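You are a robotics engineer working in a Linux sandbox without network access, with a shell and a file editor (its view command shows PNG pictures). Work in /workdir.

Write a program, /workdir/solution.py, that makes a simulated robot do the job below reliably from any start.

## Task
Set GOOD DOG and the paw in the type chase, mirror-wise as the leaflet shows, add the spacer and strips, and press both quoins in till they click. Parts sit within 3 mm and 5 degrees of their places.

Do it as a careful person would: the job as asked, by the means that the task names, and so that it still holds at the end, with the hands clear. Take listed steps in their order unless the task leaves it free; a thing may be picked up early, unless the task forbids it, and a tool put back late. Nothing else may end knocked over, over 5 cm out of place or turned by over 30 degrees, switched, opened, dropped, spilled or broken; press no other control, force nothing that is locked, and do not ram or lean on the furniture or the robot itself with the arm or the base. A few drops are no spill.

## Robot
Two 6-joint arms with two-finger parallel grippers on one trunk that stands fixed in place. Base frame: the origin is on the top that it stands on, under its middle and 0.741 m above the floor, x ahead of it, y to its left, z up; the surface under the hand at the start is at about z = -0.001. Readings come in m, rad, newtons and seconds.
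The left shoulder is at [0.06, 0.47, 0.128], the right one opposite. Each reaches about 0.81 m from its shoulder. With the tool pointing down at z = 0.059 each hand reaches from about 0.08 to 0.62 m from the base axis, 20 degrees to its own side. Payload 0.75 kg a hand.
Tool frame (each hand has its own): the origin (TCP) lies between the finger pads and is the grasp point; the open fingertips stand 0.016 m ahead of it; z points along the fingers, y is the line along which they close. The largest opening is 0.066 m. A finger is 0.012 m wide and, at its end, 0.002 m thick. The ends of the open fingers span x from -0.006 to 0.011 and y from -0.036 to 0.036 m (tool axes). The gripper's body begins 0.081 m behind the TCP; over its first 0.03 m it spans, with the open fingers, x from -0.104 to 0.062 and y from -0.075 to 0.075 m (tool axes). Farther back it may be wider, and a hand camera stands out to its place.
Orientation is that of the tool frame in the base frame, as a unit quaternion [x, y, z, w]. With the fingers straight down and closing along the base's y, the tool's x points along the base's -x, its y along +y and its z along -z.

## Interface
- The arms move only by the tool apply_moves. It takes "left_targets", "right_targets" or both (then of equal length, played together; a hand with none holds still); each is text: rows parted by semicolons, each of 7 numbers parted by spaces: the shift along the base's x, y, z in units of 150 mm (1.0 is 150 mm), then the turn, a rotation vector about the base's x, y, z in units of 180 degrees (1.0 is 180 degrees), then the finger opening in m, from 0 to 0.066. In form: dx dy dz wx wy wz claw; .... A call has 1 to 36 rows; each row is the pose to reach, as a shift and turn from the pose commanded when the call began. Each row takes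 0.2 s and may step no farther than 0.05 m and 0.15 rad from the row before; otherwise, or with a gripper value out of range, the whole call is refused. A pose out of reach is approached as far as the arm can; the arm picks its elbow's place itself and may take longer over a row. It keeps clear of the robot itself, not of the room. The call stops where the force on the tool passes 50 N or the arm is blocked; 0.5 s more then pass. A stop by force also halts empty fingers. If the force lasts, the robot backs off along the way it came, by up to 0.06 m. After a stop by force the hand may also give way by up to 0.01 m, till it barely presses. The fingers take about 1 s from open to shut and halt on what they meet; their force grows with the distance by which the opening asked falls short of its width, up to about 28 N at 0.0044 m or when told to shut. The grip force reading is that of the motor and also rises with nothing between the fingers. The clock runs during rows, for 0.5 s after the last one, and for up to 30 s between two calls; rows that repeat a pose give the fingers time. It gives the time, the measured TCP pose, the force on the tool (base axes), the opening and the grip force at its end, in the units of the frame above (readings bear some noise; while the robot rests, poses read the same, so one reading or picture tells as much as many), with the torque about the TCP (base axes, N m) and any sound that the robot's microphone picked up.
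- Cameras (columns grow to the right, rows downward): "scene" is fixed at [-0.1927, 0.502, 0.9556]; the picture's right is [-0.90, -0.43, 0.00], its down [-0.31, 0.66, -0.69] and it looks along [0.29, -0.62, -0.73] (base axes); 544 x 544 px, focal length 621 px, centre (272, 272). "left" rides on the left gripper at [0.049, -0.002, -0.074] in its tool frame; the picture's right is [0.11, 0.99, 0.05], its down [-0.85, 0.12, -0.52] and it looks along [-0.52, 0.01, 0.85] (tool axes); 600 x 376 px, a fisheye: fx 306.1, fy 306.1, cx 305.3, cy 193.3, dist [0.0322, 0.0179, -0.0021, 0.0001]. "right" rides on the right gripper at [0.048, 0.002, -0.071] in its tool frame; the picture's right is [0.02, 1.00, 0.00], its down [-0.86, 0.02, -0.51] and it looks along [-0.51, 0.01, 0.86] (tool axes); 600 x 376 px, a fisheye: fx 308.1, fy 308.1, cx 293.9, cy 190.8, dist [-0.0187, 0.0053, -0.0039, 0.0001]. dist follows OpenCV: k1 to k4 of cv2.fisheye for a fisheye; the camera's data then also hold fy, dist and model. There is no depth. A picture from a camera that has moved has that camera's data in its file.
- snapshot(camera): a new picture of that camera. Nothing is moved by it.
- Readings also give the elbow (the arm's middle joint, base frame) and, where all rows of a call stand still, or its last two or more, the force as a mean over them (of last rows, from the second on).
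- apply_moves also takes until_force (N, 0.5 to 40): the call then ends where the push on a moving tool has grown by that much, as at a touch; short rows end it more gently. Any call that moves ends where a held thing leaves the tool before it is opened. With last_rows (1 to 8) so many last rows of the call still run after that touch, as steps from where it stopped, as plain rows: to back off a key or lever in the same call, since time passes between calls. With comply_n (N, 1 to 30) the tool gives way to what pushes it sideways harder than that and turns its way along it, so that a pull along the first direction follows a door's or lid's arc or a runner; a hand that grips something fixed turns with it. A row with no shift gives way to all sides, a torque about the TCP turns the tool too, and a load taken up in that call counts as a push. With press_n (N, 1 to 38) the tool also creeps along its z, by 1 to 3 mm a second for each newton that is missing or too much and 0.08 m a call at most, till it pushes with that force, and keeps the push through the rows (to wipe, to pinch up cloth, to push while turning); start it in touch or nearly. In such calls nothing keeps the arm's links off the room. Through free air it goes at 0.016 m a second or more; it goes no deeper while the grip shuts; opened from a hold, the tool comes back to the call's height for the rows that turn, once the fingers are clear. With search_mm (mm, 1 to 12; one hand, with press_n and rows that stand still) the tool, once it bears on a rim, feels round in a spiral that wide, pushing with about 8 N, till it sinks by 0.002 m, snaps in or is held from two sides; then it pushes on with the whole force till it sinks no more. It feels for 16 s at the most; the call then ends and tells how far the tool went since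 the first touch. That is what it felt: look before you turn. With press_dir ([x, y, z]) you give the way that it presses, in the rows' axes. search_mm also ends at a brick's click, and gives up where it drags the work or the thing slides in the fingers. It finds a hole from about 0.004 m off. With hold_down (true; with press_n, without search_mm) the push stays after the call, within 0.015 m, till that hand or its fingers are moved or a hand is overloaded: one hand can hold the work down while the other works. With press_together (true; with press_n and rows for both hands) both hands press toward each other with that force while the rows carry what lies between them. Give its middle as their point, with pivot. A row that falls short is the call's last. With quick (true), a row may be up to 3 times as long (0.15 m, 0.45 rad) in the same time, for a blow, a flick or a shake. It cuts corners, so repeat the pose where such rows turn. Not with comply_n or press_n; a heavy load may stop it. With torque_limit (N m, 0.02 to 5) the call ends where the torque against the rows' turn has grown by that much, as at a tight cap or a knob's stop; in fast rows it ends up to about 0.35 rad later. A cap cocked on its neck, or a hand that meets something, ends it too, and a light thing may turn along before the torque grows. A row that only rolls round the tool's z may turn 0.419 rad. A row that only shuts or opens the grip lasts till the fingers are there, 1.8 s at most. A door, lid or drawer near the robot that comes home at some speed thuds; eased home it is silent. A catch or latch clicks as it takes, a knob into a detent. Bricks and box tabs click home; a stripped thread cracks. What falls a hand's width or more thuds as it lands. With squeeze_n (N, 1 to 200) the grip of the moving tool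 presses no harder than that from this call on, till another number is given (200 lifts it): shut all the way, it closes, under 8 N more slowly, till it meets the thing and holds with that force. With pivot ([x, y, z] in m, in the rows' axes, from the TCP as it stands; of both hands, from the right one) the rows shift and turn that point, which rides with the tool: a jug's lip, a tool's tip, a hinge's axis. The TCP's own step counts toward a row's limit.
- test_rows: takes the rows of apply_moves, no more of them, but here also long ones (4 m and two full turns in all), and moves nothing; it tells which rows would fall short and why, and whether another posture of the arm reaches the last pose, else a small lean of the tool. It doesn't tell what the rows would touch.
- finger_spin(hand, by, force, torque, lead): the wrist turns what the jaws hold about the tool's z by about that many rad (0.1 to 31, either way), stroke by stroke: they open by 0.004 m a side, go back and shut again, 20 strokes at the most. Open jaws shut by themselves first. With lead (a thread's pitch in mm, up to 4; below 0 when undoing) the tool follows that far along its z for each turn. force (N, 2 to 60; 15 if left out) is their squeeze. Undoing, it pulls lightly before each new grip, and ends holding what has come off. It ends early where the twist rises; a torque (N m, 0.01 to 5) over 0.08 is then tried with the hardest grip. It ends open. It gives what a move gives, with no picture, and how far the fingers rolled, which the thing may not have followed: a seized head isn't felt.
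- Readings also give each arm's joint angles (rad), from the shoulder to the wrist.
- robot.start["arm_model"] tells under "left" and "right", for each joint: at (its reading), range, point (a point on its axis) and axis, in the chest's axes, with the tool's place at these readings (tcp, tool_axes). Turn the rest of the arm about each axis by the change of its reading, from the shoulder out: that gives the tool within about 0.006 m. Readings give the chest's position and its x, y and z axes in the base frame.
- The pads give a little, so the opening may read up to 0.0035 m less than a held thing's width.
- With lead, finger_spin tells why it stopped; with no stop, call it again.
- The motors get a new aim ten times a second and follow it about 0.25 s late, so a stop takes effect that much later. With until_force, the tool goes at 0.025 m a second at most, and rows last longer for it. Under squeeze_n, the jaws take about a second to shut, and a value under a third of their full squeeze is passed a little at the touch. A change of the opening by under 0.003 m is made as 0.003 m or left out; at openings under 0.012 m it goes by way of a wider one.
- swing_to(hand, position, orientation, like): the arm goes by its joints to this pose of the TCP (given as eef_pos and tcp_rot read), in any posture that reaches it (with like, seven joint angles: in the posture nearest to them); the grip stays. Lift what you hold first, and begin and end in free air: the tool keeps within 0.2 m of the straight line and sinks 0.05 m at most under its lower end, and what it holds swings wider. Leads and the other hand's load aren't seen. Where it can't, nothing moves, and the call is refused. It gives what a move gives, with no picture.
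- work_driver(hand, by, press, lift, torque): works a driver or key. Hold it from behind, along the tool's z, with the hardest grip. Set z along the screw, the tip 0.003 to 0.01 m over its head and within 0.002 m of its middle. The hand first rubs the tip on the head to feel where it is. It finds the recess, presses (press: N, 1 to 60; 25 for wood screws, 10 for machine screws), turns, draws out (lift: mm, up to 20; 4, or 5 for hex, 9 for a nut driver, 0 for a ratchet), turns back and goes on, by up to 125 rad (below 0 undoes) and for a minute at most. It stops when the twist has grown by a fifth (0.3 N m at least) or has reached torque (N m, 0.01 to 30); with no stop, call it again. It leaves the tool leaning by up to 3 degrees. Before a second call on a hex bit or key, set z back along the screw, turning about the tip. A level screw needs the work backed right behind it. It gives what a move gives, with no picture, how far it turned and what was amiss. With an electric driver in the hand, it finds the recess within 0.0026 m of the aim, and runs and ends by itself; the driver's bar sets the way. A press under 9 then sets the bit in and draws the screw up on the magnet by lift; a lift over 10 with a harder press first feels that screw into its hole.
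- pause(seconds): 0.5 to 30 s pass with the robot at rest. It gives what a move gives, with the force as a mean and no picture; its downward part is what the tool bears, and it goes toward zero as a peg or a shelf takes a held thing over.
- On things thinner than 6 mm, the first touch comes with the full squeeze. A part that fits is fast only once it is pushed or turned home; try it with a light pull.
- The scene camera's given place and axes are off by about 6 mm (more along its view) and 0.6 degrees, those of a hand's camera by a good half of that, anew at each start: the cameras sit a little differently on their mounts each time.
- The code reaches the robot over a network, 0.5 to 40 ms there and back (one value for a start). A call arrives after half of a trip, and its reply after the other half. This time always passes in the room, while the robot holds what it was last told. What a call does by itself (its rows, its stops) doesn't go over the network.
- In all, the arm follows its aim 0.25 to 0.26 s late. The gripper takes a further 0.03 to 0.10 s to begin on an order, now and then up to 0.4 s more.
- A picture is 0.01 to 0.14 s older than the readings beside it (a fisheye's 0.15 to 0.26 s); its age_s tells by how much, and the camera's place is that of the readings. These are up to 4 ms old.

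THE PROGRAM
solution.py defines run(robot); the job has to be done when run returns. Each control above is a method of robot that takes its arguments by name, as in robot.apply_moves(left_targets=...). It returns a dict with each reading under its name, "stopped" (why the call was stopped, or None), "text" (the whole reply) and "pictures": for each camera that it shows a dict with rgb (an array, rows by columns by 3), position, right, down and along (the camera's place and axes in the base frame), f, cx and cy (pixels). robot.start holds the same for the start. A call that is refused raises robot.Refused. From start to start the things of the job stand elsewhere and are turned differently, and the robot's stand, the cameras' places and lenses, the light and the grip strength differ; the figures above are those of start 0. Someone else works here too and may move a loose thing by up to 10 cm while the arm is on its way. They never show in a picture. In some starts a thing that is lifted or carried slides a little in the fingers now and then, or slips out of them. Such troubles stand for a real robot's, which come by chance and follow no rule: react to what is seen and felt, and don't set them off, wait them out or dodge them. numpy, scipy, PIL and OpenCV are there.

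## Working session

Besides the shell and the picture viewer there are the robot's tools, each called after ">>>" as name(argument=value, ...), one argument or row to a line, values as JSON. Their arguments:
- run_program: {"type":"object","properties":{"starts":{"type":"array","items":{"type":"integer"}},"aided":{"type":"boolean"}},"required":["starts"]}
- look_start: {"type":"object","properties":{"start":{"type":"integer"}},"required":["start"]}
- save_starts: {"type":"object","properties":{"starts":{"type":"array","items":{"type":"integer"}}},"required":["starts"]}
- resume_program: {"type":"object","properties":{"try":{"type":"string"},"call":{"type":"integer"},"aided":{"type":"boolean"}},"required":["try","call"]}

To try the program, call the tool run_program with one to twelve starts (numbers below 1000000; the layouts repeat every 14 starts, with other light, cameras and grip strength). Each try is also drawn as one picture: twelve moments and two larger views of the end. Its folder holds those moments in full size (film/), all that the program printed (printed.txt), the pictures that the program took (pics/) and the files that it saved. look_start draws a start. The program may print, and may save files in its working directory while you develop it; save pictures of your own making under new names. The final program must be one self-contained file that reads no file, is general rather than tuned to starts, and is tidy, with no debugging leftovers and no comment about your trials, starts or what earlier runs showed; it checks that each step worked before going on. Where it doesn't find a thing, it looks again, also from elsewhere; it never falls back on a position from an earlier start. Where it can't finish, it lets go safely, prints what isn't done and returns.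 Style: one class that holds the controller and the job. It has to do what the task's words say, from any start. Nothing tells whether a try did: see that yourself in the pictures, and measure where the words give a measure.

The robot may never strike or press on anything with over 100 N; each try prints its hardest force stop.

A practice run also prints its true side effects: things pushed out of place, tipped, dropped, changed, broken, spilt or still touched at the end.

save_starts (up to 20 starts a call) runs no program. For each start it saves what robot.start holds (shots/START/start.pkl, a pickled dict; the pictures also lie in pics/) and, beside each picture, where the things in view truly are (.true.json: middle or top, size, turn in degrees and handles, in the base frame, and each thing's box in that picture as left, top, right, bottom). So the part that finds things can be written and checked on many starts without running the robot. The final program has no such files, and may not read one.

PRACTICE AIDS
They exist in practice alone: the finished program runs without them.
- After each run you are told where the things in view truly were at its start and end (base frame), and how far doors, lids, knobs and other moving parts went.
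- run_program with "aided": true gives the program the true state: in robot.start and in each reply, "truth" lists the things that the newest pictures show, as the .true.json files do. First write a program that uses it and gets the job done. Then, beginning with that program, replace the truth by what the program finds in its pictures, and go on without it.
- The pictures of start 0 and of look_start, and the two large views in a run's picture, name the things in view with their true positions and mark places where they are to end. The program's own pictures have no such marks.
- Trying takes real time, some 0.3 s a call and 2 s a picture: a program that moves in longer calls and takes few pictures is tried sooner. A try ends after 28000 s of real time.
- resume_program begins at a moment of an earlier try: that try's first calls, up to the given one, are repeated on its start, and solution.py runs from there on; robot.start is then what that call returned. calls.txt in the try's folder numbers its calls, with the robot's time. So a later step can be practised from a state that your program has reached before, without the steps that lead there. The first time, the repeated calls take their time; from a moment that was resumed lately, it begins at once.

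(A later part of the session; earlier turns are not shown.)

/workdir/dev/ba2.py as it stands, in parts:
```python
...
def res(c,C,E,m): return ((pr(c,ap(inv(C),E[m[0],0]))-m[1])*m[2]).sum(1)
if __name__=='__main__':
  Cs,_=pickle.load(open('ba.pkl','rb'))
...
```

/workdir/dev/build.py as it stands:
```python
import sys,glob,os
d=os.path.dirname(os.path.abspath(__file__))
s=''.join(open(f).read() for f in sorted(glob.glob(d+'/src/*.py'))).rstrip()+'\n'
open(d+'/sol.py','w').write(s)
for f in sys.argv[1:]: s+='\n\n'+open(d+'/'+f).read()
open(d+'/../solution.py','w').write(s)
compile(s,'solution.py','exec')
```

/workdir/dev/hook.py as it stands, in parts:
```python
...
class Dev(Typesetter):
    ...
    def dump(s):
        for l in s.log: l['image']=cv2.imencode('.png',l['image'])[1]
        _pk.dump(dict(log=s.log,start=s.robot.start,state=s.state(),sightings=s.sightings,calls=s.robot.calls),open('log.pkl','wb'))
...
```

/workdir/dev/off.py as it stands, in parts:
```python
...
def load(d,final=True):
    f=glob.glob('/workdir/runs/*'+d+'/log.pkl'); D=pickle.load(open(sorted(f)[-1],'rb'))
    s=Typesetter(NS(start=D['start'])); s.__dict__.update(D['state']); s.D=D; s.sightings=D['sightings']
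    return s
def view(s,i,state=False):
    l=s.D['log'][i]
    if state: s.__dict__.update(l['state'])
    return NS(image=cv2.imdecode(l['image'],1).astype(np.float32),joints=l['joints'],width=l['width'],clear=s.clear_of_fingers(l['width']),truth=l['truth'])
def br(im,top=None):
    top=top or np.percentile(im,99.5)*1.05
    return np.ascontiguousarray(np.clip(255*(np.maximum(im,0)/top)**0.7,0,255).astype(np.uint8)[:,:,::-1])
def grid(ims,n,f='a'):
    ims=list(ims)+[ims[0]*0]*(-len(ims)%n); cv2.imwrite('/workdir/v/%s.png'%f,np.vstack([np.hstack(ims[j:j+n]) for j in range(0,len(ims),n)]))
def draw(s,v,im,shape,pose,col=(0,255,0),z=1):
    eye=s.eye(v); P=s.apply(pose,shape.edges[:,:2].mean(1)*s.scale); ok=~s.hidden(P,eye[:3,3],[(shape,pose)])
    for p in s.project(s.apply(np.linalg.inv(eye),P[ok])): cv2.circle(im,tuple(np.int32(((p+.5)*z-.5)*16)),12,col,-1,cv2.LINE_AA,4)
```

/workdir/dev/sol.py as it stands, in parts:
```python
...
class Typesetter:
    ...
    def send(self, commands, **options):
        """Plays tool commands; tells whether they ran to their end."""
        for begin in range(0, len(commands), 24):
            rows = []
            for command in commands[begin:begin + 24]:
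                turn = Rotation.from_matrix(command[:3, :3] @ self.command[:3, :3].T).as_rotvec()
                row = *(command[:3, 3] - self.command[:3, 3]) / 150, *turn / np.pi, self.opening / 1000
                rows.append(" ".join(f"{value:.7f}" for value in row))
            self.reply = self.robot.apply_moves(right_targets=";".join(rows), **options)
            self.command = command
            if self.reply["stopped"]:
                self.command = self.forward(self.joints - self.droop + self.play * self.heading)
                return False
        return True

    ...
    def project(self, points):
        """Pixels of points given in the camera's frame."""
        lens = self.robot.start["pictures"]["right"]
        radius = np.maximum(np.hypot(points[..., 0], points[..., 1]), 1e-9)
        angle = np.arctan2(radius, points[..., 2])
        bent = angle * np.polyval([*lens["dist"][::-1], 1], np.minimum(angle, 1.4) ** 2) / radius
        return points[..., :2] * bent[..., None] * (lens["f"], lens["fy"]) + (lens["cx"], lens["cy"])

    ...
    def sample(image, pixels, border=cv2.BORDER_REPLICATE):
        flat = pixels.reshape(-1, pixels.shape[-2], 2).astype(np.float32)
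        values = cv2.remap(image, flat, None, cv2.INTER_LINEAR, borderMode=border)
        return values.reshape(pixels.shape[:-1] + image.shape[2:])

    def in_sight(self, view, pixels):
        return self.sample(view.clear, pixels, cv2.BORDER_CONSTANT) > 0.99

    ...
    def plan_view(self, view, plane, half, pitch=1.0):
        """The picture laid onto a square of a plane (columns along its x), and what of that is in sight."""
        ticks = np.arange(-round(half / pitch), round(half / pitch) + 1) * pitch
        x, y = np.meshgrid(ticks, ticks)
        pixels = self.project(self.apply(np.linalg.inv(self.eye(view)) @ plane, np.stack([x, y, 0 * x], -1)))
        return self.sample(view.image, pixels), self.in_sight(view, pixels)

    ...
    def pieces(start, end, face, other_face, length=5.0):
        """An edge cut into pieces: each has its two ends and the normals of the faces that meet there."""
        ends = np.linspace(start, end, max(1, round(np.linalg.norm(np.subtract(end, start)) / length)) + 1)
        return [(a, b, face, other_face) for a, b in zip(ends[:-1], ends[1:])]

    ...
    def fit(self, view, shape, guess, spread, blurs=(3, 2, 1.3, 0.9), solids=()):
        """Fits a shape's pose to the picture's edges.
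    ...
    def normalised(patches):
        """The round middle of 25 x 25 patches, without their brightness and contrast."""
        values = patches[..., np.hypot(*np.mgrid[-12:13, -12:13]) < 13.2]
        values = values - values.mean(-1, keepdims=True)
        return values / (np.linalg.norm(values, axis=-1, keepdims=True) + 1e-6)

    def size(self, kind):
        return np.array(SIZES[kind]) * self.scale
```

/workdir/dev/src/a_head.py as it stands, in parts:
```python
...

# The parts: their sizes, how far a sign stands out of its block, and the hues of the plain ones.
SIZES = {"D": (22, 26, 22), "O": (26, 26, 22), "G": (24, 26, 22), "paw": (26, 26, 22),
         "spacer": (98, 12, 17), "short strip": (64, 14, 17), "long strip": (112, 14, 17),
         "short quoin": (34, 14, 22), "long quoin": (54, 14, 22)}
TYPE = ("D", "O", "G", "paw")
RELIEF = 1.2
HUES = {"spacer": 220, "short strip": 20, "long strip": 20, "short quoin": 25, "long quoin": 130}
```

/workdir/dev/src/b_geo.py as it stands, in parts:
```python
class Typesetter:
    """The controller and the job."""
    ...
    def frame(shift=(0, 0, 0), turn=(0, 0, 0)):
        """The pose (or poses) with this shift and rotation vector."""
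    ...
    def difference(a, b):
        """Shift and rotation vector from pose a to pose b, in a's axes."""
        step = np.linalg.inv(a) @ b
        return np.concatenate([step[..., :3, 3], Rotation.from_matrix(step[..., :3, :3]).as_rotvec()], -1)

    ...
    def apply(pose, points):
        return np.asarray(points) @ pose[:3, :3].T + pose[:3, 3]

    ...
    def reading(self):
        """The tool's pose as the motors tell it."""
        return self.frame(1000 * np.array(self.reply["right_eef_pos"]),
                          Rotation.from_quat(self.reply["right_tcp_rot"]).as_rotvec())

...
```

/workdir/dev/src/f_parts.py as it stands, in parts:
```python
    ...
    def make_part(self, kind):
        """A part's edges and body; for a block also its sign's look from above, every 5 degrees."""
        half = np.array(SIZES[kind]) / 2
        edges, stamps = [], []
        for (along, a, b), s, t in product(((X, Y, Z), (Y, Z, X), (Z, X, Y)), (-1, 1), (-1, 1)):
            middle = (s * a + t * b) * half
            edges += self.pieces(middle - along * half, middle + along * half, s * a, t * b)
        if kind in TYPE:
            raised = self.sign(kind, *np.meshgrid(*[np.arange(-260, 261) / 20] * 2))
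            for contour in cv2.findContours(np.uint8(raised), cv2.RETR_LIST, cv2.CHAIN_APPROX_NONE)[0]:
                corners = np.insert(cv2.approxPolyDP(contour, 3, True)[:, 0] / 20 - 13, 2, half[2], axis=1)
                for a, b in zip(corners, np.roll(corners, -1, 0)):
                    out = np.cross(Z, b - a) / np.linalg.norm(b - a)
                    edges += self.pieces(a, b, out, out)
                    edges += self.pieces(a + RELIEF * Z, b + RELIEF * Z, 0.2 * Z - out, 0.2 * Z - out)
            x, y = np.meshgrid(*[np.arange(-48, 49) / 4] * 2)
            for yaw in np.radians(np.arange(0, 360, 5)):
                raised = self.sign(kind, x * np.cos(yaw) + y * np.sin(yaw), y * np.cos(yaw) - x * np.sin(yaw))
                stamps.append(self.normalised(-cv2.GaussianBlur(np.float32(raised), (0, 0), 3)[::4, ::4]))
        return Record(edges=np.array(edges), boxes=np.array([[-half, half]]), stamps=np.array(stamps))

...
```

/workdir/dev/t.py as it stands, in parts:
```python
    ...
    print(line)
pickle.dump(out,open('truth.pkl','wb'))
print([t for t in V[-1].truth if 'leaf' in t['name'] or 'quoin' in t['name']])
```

```bash
cd /workdir/dev; python3 - <<'E'
p='src/a_head.py'; s=open(p).read()
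i=s.index('HUES = ')
s=s[:i]+'''BROWN = ((-10, 45), (0.3, 0.8))
COLOURS = {"spacer": ((195, 250), (0.35, 1)), "short strip": BROWN, "long strip": BROWN,
           "short quoin": ((0, 45), (0.55, 1)), "long quoin": ((90, 165), (0.2, 1))}


'''
s=s.replace("and the hues of the plain ones.","and the plain ones' hue and saturation.")
open(p,'w').write(s)
E
cat > src/g_find.py <<'E'

    # ------------------------------------------------------------------ finding parts

    def read_signs(self, view, plane, half, kinds=TYPE):
        """Guesses (kind, pose) of blocks whose faces lie in a square of a plane, from the signs' looks."""
        image, seen = self.plan_view(view, plane, half + 16 * self.scale, self.scale)
        shade = np.log(image[..., 0] + 5)
        radius = np.hypot(*np.mgrid[-16:17, -16:17])
        ring, rim = np.float32((radius > 6) & (radius < 10.5)), np.float32((radius > 11.8) & (radius < 14))
        darker = cv2.filter2D(shade, -1, rim / rim.sum() - ring / ring.sum())
        darker *= cv2.erode(np.uint8(seen), np.uint8(radius < 12.5))
        peaks = (darker > 0.08) & (darker == cv2.dilate(darker, np.ones((13, 13))))
        guesses = []
        for row, column in np.argwhere(peaks[16:-16, 16:-16]):
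            patches = np.lib.stride_tricks.sliding_window_view(shade[row:row + 33, column:column + 33], (25, 25))
            likeness = self.normalised(patches) @ np.vstack([self.shapes[kind].stamps for kind in TYPE]).T
            down, across, which, turn = np.unravel_index(likeness.argmax(), (9, 9, len(TYPE), 72))
            if likeness.max() > 0.68 and TYPE[which] in kinds:
                x, y = (np.array([column + across, row + down]) + 12 - len(shade) // 2) * self.scale
                depth = (SIZES["O"][2] + RELIEF) / 2 * self.scale
                guesses.append((TYPE[which], plane @ self.frame((x, y, -depth), Z * np.radians(5 * turn))))
        return guesses

    def spot_bars(self, view, plane, half):
        """Guesses (kind, pose) of plain parts in a square of a level plane, from patches of colour."""
        pitch = 1.25
        image, seen = self.plan_view(view, plane, half, pitch)
        logs = np.log((cv2.GaussianBlur(image, (0, 0), 0.7) + 4) / (self.white + 4))
        eye = self.eye(view)[:3, 3]
        finder = cv2.MSER_create(delta=3, min_area=150, max_area=3000, max_variation=0.5)
        finder.setPass2Only(True)
        guesses = []
        for tint, kinds in (((-1, 0, 1), ["spacer"]), ((-1, 1.6, -0.6), ["long quoin"]),
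                            ((1.5, -1.2, -0.8), ["short strip", "long strip", "short quoin"])):
            strength = np.uint8(np.clip(70 + 60 * logs @ tint, 1, 255) * seen)
            for region in finder.detectRegions(strength)[0]:
                middle, sides, angle = cv2.minAreaRect(region)
                place = (np.array(middle) - len(image) // 2) * pitch
                pose = plane @ self.frame((*place, 0), Z * np.radians(angle + 90 * (sides[0] < sides[1])))
                slant = self.apply(np.linalg.inv(pose), eye)
                for kind in kinds:
                    outline = self.size(kind)[:2] + self.size(kind)[2] * abs(slant[:2] / slant[2])
                    misfit = np.max(abs(np.sort(sides)[::-1] * pitch + 1 - outline) / (5 + 0.1 * outline))
                    if misfit < 1:
                        guesses.append((misfit, kind, pose))
        kept = []
        for _, kind, pose in sorted(guesses, key=lambda guess: guess[0]):
            if all(kind != other or self.apart(pose, place) > 8 for other, place in kept):
                kept.append((kind, pose))
        return [(kind, self.slid(pose, eye, plane[2, 3] - 10 + self.size(kind)[2] / 2)) for kind, pose in kept]

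    @staticmethod
    def apart(a, b):
        return np.linalg.norm(a[:2, 3] - b[:2, 3])

    def slid(self, pose, eye, height):
        """The pose moved along its line of sight to a height."""
        ray = pose[:3, 3] - eye
        return self.frame(ray * (height - pose[2, 3]) / ray[2]) @ pose

    def colours(self, view, points):
        """The colours of those of the points that are in sight, with the chase's grey bed as white."""
        pixels = self.project(self.apply(np.linalg.inv(self.eye(view)), points))
        return np.float32(self.sample(view.image, pixels) / self.white)[self.in_sight(view, pixels)]

    def coloured_like(self, view, kind, pose):
        """Whether a plain part of this kind shows its colour all along this pose."""
        colours = self.colours(view, self.apply(pose, np.linspace(-0.45 * X, 0.45 * X, 15) * self.size(kind)))
        if kind in TYPE or not len(colours):
            return kind in TYPE
        hue, saturation, _ = cv2.cvtColor(colours[None], cv2.COLOR_RGB2HSV)[0].T
        (first, last), (least, most) = COLOURS[kind]
        return np.mean(((hue - first) % 360 < last - first) & (saturation > least) & (saturation <= most)) > 0.7

    def measure(self, view, kind, guess, spread, solids=()):
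        """Fits a part to the picture near a guess; gives None if it isn't there."""
        turns = np.radians((0, -30, -15, 15, 30, 45) if kind == "O" and spread[5] > 0.1 else (0,))
        blurs = (2, 1.3, 0.9) if kind in TYPE else (4, 3, 2, 1.3, 0.9)
        fits = [self.fit(view, self.shapes[kind], guess @ self.frame(turn=Z * turn), spread, blurs, solids)
                for turn in turns]
        found = max(fits, key=lambda each: each.support)
        if found.support < 0.45 or not self.coloured_like(view, kind, found.pose):
            return None
        found.kind = kind
        found.distance = np.linalg.norm((found.pose - self.eye(view))[:3, 3])
        return found

    def detect(self, view, spot, half):
        """The parts that stand on the table in a square round a spot."""
        guesses = self.read_signs(view, self.frame((*spot[:2], self.table + self.size("O")[2] + RELIEF / 2)), half)
        guesses += self.spot_bars(view, self.frame((*spot[:2], self.table + 10)), half + 30)
        solids = [(self.chase_shape, self.chase)]
        found = [self.measure(view, kind, guess, (6, 6, 1.5, 0.01, 0.01, 0.2), solids) for kind, guess in guesses]
        return [each for each in found if each]
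E
python3 build.py; cat >> off.py <<'E'
names=['008_start0','008_start4']+['009_start%d'%i for i in (2,3,7,9,101,109,111,114,116,123,131,136)]
K={'letter d':'D','letter o':'O','letter g':'G','paw':'paw','blue line':'spacer','short wood':'short strip','long wood':'long strip','short quoin':'short quoin','long quoin':'long quoin'}
def setwhite(s,V): s.white=np.ones(3); s.white=np.median(np.vstack([s.colours(v,s.apply(s.chase,[(x,y,0) for x in(-20,0,20) for y in (-10,0,10)])) for v in V[3:11]]),0)
E
cat > t2.py <<'E'
from off import *
from multiprocessing import Pool
TT=pickle.load(open('truth.pkl','rb'))
def one(d):
    cv2.setNumThreads(1)
    s=load(d); V=[view(s,i) for i in range(len(s.D['log']))]; setwhite(s,V); T=TT[d][1]
    t0=time.time(); R=[]
    for i,v in enumerate(V):
        for f in s.detect(v,s.eye(v)[:3,3],260):
            j=min(range(13),key=lambda j:s.apart(T[j][1],f.pose)); e=s.difference(T[j][1],f.pose)
            R.append((d,i,f.kind,T[j][0],j,e,f.support,f.share,f.distance,f.pose))
    return R,time.time()-t0
if __name__=='__main__':
    A=Pool(2).map(one,names); pickle.dump(A,open('det.pkl','wb'))
    for R,t in A:
        ok=[r for r in R if r[2]==r[3] and np.linalg.norm(r[5][:2])<8]
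        print(R[0][0],'%.0fs'%t,[sum(r[4]==j for r in ok) for j in sorted(range(13),key=lambda j:list(SIZES).index(TT[R[0][0]][1][j][0]))],'false',[(r[1],r[2],'%.2f'%r[6],int(r[9][0,3]),int(r[9][1,3])) for r in R if not(r[2]==r[3] and np.linalg.norm(r[5][:2])<8)][:6])
E
export OMP_NUM_THREADS=1 OPENBLAS_NUM_THREADS=1; python3 t2.py
```

```text
008_start0 5s [1, 2, 0, 2, 0, 0, 0, 0, 0, 1, 0, 0, 0] false [(0, 'D', '0.56', 279, -219), (0, 'D', '0.50', 283, -46), (0, 'O', '0.81', 171, -43), (0, 'G', '0.85', 217, 9), (0, 'G', '0.86', 147, 60), (0, 'long quoin', '0.57', 307, -415)]
008_start4 6s [0, 1, 5, 8, 10, 5, 7, 7, 7, 9, 8, 14, 6] false [(0, 'D', '0.51', 303, -242), (0, 'D', '0.58', 306, -77), (1, 'D', '0.58', 297, -241), (1, 'D', '0.58', 302, -75), (2, 'D', '0.54', 309, -75), (2, 'short quoin', '0.48', 412, 133)]
009_start2 5s [1, 5, 9, 6, 8, 5, 5, 5, 6, 7, 6, 11, 4] false [(0, 'D', '0.59', 333, -272), (0, 'D', '0.54', 344, -92), (1, 'D', '0.54', 330, -271), (1, 'D', '0.58', 341, -91), (2, 'D', '0.62', 336, -268), (2, 'D', '0.49', 347, -89)]
009_start3 5s [4, 7, 9, 9, 7, 4, 7, 5, 7, 7, 8, 5, 6] false [(0, 'D', '0.56', 370, -249), (0, 'D', '0.51', 363, -67), (0, 'short strip', '0.70', 444, -22), (2, 'D', '0.50', 376, -243), (2, 'D', '0.48', 366, -64), (4, 'short strip', '0.54', 613, -311)]
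009_start7 5s [0, 4, 8, 4, 7, 5, 3, 6, 8, 9, 8, 4, 3] false [(0, 'D', '0.52', 303, -105), (1, 'D', '0.53', 278, -260), (1, 'D', '0.56', 300, -103), (2, 'short quoin', '0.57', 399, 118), (2, 'short quoin', '0.62', 489, -367), (2, 'short quoin', '0.48', 379, 156)]
009_start9 5s [6, 6, 8, 8, 7, 4, 4, 7, 7, 8, 5, 7, 5] false [(0, 'D', '0.51', 329, -213), (0, 'short strip', '0.65', 540, -148), (2, 'D', '0.53', 335, -210), (3, 'D', '0.45', 328, -209), (3, 'short strip', '0.72', 547, -156), (4, 'short quoin', '0.47', 361, -265)]
009_start101 5s [4, 7, 8, 7, 9, 5, 7, 5, 9, 3, 6, 5, 5] false [(0, 'D', '0.58', 369, -249), (0, 'D', '0.56', 360, -69), (2, 'D', '0.45', 372, -245), (2, 'D', '0.56', 362, -66), (3, 'D', '0.50', 371, -246), (3, 'D', '0.52', 363, -69)]
009_start109 5s [3, 1, 13, 5, 7, 5, 8, 4, 4, 7, 5, 9, 6] false [(0, 'D', '0.56', 315, -49), (1, 'D', '0.58', 305, -220), (1, 'D', '0.61', 313, -48), (2, 'D', '0.57', 318, -47), (2, 'short quoin', '0.58', 255, 169), (3, 'D', '0.57', 309, -219)]
009_start111 5s [5, 7, 6, 5, 4, 4, 5, 6, 7, 7, 3, 9, 6] false [(0, 'D', '0.50', 323, -240), (0, 'D', '0.52', 324, -64), (0, 'short strip', '0.63', 534, -242), (1, 'D', '0.56', 317, -239), (1, 'D', '0.52', 318, -62), (2, 'D', '0.55', 325, -237)]
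009_start114 6s [3, 4, 11, 10, 9, 5, 7, 5, 6, 8, 4, 11, 6] false [(0, 'D', '0.59', 332, -273), (0, 'D', '0.58', 341, -93), (0, 'short quoin', '0.60', 326, 54), (0, 'short quoin', '0.49', 310, -49), (0, 'short strip', '0.60', 476, -8), (1, 'D', '0.53', 327, -270)]
009_start116 5s [0, 2, 5, 7, 10, 5, 5, 7, 5, 10, 8, 13, 6] false [(0, 'D', '0.53', 301, -242), (0, 'D', '0.53', 305, -77), (1, 'D', '0.54', 295, -241), (1, 'D', '0.57', 301, -75), (2, 'D', '0.57', 307, -75), (2, 'short quoin', '0.58', 413, 142)]
009_start123 5s [5, 2, 9, 6, 7, 5, 5, 6, 4, 7, 6, 5, 6] false [(1, 'D', '0.57', 302, -222), (1, 'D', '0.50', 310, -51), (2, 'D', '0.53', 320, -50), (3, 'D', '0.48', 307, -220), (4, 'short strip', '0.70', 527, -334), (11, 'short strip', '0.54', 429, 186)]
009_start131 5s [2, 0, 9, 7, 9, 11, 11, 8, 6, 4, 3, 5, 4] false [(0, 'D', '0.62', 282, -246), (0, 'D', '0.57', 297, -88), (1, 'D', '0.54', 277, -245), (1, 'D', '0.57', 294, -86), (1, 'short quoin', '0.51', 241, -285), (2, 'short quoin', '0.61', 431, 9)]
009_start136 4s [5, 6, 8, 8, 4, 3, 5, 5, 7, 7, 8, 13, 1] false [(0, 'D', '0.51', 313, -275), (0, 'D', '0.60', 329, -118), (1, 'D', '0.59', 307, -275), (1, 'D', '0.63', 326, -118), (2, 'D', '0.63', 314, -274), (2, 'D', '0.60', 331, -116)]
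```

```bash
cd /workdir/dev; cat > t3.py <<'E'
from off import *
TT=pickle.load(open('truth.pkl','rb')); A=pickle.load(open('det.pkl','rb')); s=load('008_start0')
G=lambda g:s.frame(s.shoulder,Z*g)@s.frame(-s.shoulder)
tr={k:[] for k in SIZES}; fa={k:[] for k in SIZES}
for R,_ in A:
    d=R[0][0]; g0,T=TT[d]
    def err(g): return np.array([min(s.apart(G(g)@p,r[9]) for k,p in T if k==r[2]) for r in R])
    g=min(np.arange(-.06,.06,.001),key=lambda g:np.minimum(err(g),6).sum()); T=[(k,G(g)@p) for k,p in T]; TT[d]=(g0+g,T)
    for r in R:
        p=min((p for k,p in T if k==r[2]),key=lambda p:s.apart(p,r[9])); e=s.difference(p,r[9]); per={'O':90,'D':360,'G':360,'paw':360}.get(r[2],180)
        (tr if s.apart(p,r[9])<8 else fa)[r[2]].append((r[6],r[8],s.apart(p,r[9]),e[2],abs((np.degrees(e[5])+per/2)%per-per/2)))
pickle.dump(TT,open('truth.pkl','wb'))
for k in SIZES:
    t=np.array(tr[k]); n=t[t[:,1]<270]; f=np.array(fa[k]+[[0]*5])
    print('%-12s'%k,len(t),'sup',np.percentile(t[:,0],[2,10,50]),'near',np.percentile(n[:,0],[2,10,50]),'xy',np.percentile(n[:,2],[50,95]),'z',np.percentile(n[:,3],[5,50,95]),'yaw',np.percentile(n[:,4],[50,95,100]),'false',len(f)-1,np.percentile(f[:,0],[50,90,100]))
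E
python3 t3.py
```

```text
D            99 sup [0.7  0.74 0.81] near [0.69 0.74 0.83] xy [3.25 5.79] z [-2.37 -0.77  0.6 ] yaw [0.46 1.79 2.15] false 100 [0.55 0.63 0.86]
O            318 sup [0.73 0.76 0.82] near [0.72 0.75 0.81] xy [2.27 4.06] z [-4.03 -1.22  0.28] yaw [0.53 1.87 2.75] false 13 [0.81 0.83 0.88]
G            161 sup [0.73 0.78 0.83] near [0.71 0.77 0.81] xy [2.18 4.08] z [-4.43 -0.4   0.48] yaw [0.58 1.56 2.5 ] false 5 [0.72 0.83 0.84]
paw          81 sup [0.75 0.78 0.86] near [0.74 0.78 0.86] xy [2.93 6.55] z [-2.68 -0.83  0.35] yaw [0.6  1.59 2.85] false 6 [0.54 0.87 0.89]
spacer       92 sup [0.73 0.85 0.92] near [0.71 0.85 0.92] xy [2.05 4.59] z [-0.66 -0.02  1.08] yaw [0.52 0.91 1.29] false 1 [0.42 0.75 0.84]
short strip  98 sup [0.66 0.74 0.86] near [0.66 0.7  0.86] xy [2.28 5.21] z [-2.51  0.14  1.18] yaw [0.31 0.81 1.7 ] false 111 [0.61 0.84 0.94]
long strip   86 sup [0.63 0.77 0.88] near [0.74 0.79 0.86] xy [1.44 4.07] z [-2.98 -0.04  1.67] yaw [0.37 1.04 1.42] false 7 [0.68 0.8  0.87]
short quoin  120 sup [0.53 0.6  0.69] near [0.55 0.6  0.68] xy [2.54 4.71] z [-2.63 -0.55  1.58] yaw [0.52 1.92 2.57] false 86 [0.55 0.67 0.72]
long quoin   67 sup [0.57 0.6  0.7 ] near [0.58 0.6  0.68] xy [1.96 5.03] z [-2.7  -0.23  1.15] yaw [0.45 1.19 1.82] false 7 [0.6  0.71 0.71]
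```

```bash
cd /workdir/dev; cat > t3.py <<'E'
from off import *
import re
seen=set()
for d in names:
    s=load(d); C=[c for c in s.D['calls'] if c[1]=='apply_moves']
    for a,b in zip(C[:-1],C[1:]):
        ex=[l for l in a[3]['text'].split('\n') if not re.match(r'(time|left_|right_|chest|right joints|left joints)',l)]
        if ex and 'right_targets' in a[2]:
            row=np.array([float(x) for x in b[2]['right_targets'].split(';')[-1].split()])
            key=re.sub(r'[-\d.]+','N',' '.join(ex))
            exb=[l for l in b[3]['text'].split('\n') if not re.match(r'(time|left_|right_|chest|right joints|left joints)',l)]
            if key not in seen: seen.add(key); print(ex)
            if not exb: print(d,a[0],key[:30],(np.array(b[3]['right_eef_pos'])-a[3]['right_eef_pos'])*1000-row[:3]*150)
E
python3 t3.py | cut -c1-420
```

```text
['the right upper arm leant on something, up to 56 N', 'hardest press of base, trunk or arm so far: 56 N', 'stops so far: 1', 'stopped in row 6 (right hand): the arm was blocked (upper arm on something outside); the commanded pose is now the measured one']
['the right upper arm leant on something, up to 34 N', 'hardest press of base, trunk or arm so far: 46 N', 'stops so far: 1']
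['hardest press of base, trunk or arm so far: 46 N', 'stops so far: 1']
['the right upper arm leant on something, up to 46 N', 'hardest press of base, trunk or arm so far: 48 N', 'stops so far: 2', 'stopped in row 3 (right hand): the arm was blocked; the commanded pose is now the measured one']
['stops so far: 1', 'stopped in row 7 (left hand): the arm was blocked (hand on the other arm); the commanded pose is now the measured one']
['stops so far: 1']
['right hand out of reach, approached as far as the arm can: row 10 (row 10: the arm would meet the other arm; short by 0.014 m and 0.087 rad)', 'stops so far: 1']
['stops so far: 2', 'stopped in row 1 (right hand): the arm was blocked (hand on the other arm); the commanded pose is now the measured one']
['right hand out of reach, approached as far as the arm can: row 2 (row 2: the arm would meet the other arm; short by 0.004 m and 0.0 rad)']
009_start136 6 right hand out of reach, appro [-1.31  2.71  5.08]
009_start136 28 right hand out of reach, appro [1.17 1.21 9.85]
['stops so far: 1, the hardest at 151 N', 'stopped in row 4 (right hand): the force on the tool passed its limit at 151 N (the readings are from after the stop); the commanded pose is now the measured one']
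```

```bash
cd /workdir/dev; cat > t3.py <<'E'
from off import *
L=[]
for f in sorted(glob.glob('../shots/*/start.pkl'),key=lambda f:int(f.split('/')[2])):
    S=pickle.load(open(f,'rb')); L.append(S['left_eef_pos']+S['right_eef_pos'])
    if S['left_eef_pos'][1]<0.35: print(f.split('/')[2],S['left_eef_pos'],S['left_tcp_rot'],np.round(S['left_joint angles'],2),S['right_eef_pos'])
print(np.min(L,0),np.max(L,0))
for d in names:
    s=load(d); c=s.D['calls'][0]
    if 'left_targets' in c[2]: print(d,s.robot.start['left_eef_pos'],c[3]['left_eef_pos'],np.round(c[3]['left_joint angles'],2),c[3]['stopped'])
E
python3 t3.py | cut -c1-220
```

```text
8 [0.2878, -0.0155, 0.2015] [0.003, 1.0, 0.009, -0.004] [1.13 0.87 0.   0.26 0.   2.02 1.13] [0.2592, -0.4019, 0.3114]
11 [0.2874, -0.0154, 0.204] [0.002, 1.0, 0.008, -0.004] [1.13 0.87 0.   0.26 0.   2.03 1.13] [0.2648, -0.3691, 0.3211]
105 [0.2879, -0.0031, 0.2012] [0.003, 1.0, 0.008, -0.003] [1.12 0.71 0.   0.58 0.   1.87 1.12] [0.3718, -0.4208, 0.2916]
109 [0.2879, -0.0033, 0.2039] [0.003, 1.0, 0.009, -0.004] [1.12 0.72 0.   0.55 0.   1.89 1.12] [0.3113, -0.4056, 0.2389]
113 [0.2878, -0.0138, 0.2071] [0.003, 1.0, 0.007, -0.004] [1.13 0.91 0.   0.17 0.   2.08 1.13] [0.3303, -0.4522, 0.2598]
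117 [0.2879, -0.0138, 0.2036] [0.003, 1.0, 0.008, -0.004] [1.13 0.84 0.   0.32 0.   2.   1.12] [0.2878, -0.4166, 0.2484]
126 [0.2882, -0.0029, 0.2108] [0.003, 1.0, 0.008, -0.003] [1.12 0.74 0.   0.49 0.   1.93 1.12] [0.3322, -0.3706, 0.3067]
135 [0.2878, -0.0102, 0.2111] [0.003, 1.0, 0.007, -0.004] [1.13 0.84 0.   0.29 0.   2.03 1.12] [0.3095, -0.3755, 0.2702]
136 [0.2875, -0.0148, 0.2005] [0.003, 1.0, 0.008, -0.004] [1.13 0.83 0.   0.36 0.   1.98 1.13] [0.2933, -0.3932, 0.3012]
[ 0.29 -0.02  0.2   0.26 -0.49  0.23] [ 0.4   0.47  0.31  0.39 -0.31  0.34]
009_start109 [0.2879, -0.0033, 0.2039] [0.2876, -0.0029, 0.2259] [1.12 0.84 0.   0.24 0.   2.07 1.12] None
009_start136 [0.2875, -0.0148, 0.2005] [0.287, -0.0136, 0.2082] [1.13 0.84 0.   0.3  0.   2.01 1.13] None
```

```bash
cd /workdir/dev; cat > t3.py <<'E'
from off import *
TT=pickle.load(open('truth.pkl','rb')); A=pickle.load(open('det.pkl','rb'))
ims=[]
for k in('short quoin','long quoin'):
    R=sorted([r for R,_ in A for r in R if r[2]==k and min(Typesetter.apart(p,r[9]) for kk,p in TT[r[0]][1] if kk==k)<8],key=lambda r:r[8])[:12:2]
    for r in R:
        s=load(r[0]); v=view(s,r[1]); z=5
        im=cv2.resize(br(v.image),None,fx=z,fy=z,interpolation=cv2.INTER_CUBIC); im2=im.copy(); draw(s,v,im2,s.shapes[k],r[9],(255,255,255),z)
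        c=tuple(s.project(s.apply(np.linalg.inv(s.eye(v)),r[9][:3,3]))*z)
        ims+=[cv2.getRectSubPix(im2,(400,300),c)]
grid(ims,3)
E
python3 t3.py | cut -c1-220
```

```text
(no output)
```

View /workdir/v/a.png

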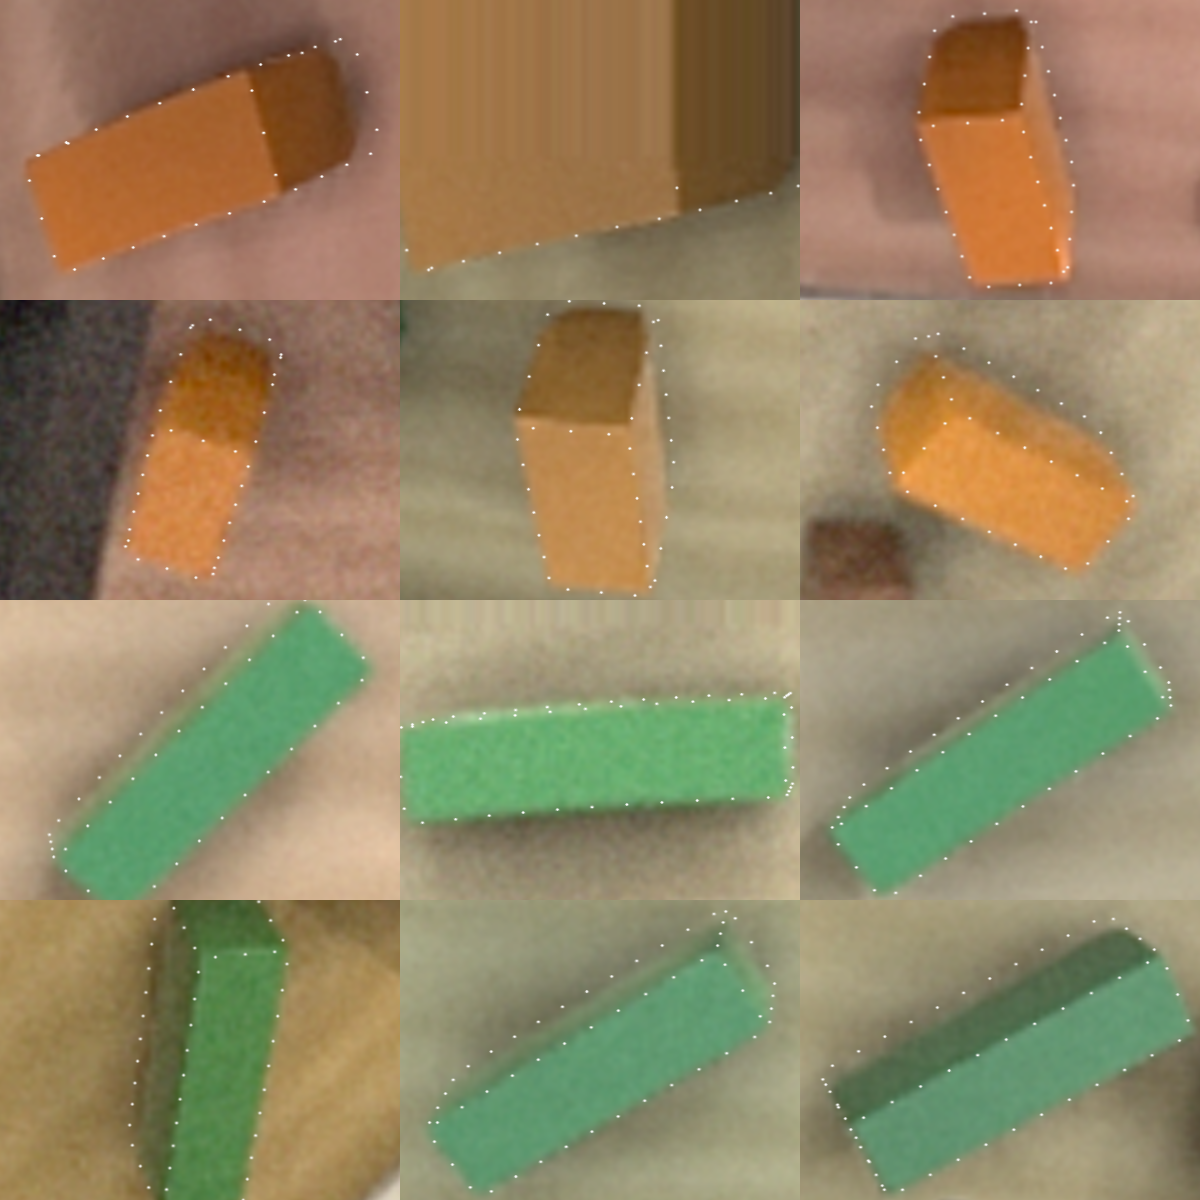

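```bash
cd /workdir/dev; python3 - <<'E'
p='src/f_parts.py'; s=open(p).read()
a=s.index("        for (along, a, b), s, t in"); b=s.index("        if kind in TYPE:\n            raised")
s=s[:a]+'''        square = np.array([(-1, -1, 1), (1, -1, 1), (1, 1, 1), (-1, 1, 1)])
        levels = [half * (1, 1, -1), half]
        if "quoin" in kind:
            levels[:1] = levels[0] - TAPER[0] * (X + Y), levels[0] + TAPER[1] * Z
        rings = np.array(levels)[:, None] * square
        sides = np.cross(np.roll(rings, -1, 1)[:-1] - rings[:-1], rings[1:] - rings[:-1])
        faces = np.array([[-Z] * 4, *sides / np.linalg.norm(sides, axis=2, keepdims=True), [Z] * 4])
        for level, corner in product(range(len(levels)), range(4)):
            edges += self.pieces(rings[level, corner - 1], rings[level, corner], *faces[level:level + 2, corner - 1])
            if level:
                edges += self.pieces(*rings[level - 1:level + 1, corner], *faces[level, [corner - 1, corner]])
'''+s[b:]
open(p,'w').write(s)
p='src/a_head.py'; s=open(p).read()
s=s.replace("RELIEF = 1.2\n","RELIEF = 1.2\nTAPER = (2.5, 6.0)\n")
open(p,'w').write(s)
E
python3 build.py; cat > t3.py <<'E'
from off import *
TT=pickle.load(open('truth.pkl','rb')); A=pickle.load(open('det.pkl','rb'))
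S={d:load(d) for d in names}
for k in('short quoin','long quoin'):
    R=sorted([r for R,_ in A for r in R if r[2]==k and min(Typesetter.apart(p,r[9]) for kk,p in TT[r[0]][1] if kk==k)<8],key=lambda r:r[8])[:24]
    V=[view(S[r[0]],r[1]) for r in R]
    for a in (1,1.5,2,2.5,3):
        o=[]
        for h in (3,4,5,6,7,8,10):
            sol.TAPER=(a,h); sh=S[names[0]].make_part(k)
            o.append(np.mean([S[r[0]].fit(v,sh,r[9],(3,3,3,.02,.02,.05),(1.3,.9,.7)).support for r,v in zip(R,V)]))
        print(k,a,np.round(o,3)*100)
E
python3 t3.py | cut -c1-220
```

```text
short quoin 1 [77.4 78.3 80.  80.  78.5 76.9 72.3]
short quoin 1.5 [77.4 78.3 80.  80.  78.5 76.9 72.3]
short quoin 2 [77.4 78.3 80.  80.  78.5 76.9 72.3]
short quoin 2.5 [77.4 78.3 80.  80.  78.5 76.9 72.3]
short quoin 3 [77.4 78.3 80.  80.  78.5 76.9 72.3]
long quoin 1 [79.3 79.5 79.6 79.7 79.  78.1 74.1]
long quoin 1.5 [79.3 79.5 79.6 79.7 79.  78.1 74.1]
long quoin 2 [79.3 79.5 79.6 79.7 79.  78.1 74.1]
long quoin 2.5 [79.3 79.5 79.6 79.7 79.  78.1 74.1]
long quoin 3 [79.3 79.5 79.6 79.7 79.  78.1 74.1]
```

```bash
cd /workdir/dev; sed -i 's/boxes=np.array(\[\[-half, half\]\])/boxes=np.array([[rings[-2, 0], half]])/' src/f_parts.py; python3 build.py; python3 t3.py
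```

```text
short quoin 1 [74.6 75.  74.2 72.8 72.3 70.3 67.6]
short quoin 1.5 [75.8 76.4 76.9 76.5 75.1 73.2 71.4]
short quoin 2 [77.  77.6 78.7 79.6 78.1 76.3 73.2]
short quoin 2.5 [77.3 77.8 79.5 80.1 79.4 76.8 73.3]
short quoin 3 [77.4 77.7 78.9 79.7 79.  76.2 71.7]
long quoin 1 [77.1 75.9 74.4 73.6 73.7 72.7 70.9]
long quoin 1.5 [78.1 78.1 77.7 76.6 75.7 74.9 72.8]
long quoin 2 [78.8 78.7 79.2 78.9 78.  76.8 73.8]
long quoin 2.5 [79.2 79.4 79.6 79.7 79.5 77.9 74.2]
long quoin 3 [79.3 79.5 79.6 79.5 79.2 78.1 74. ]
```

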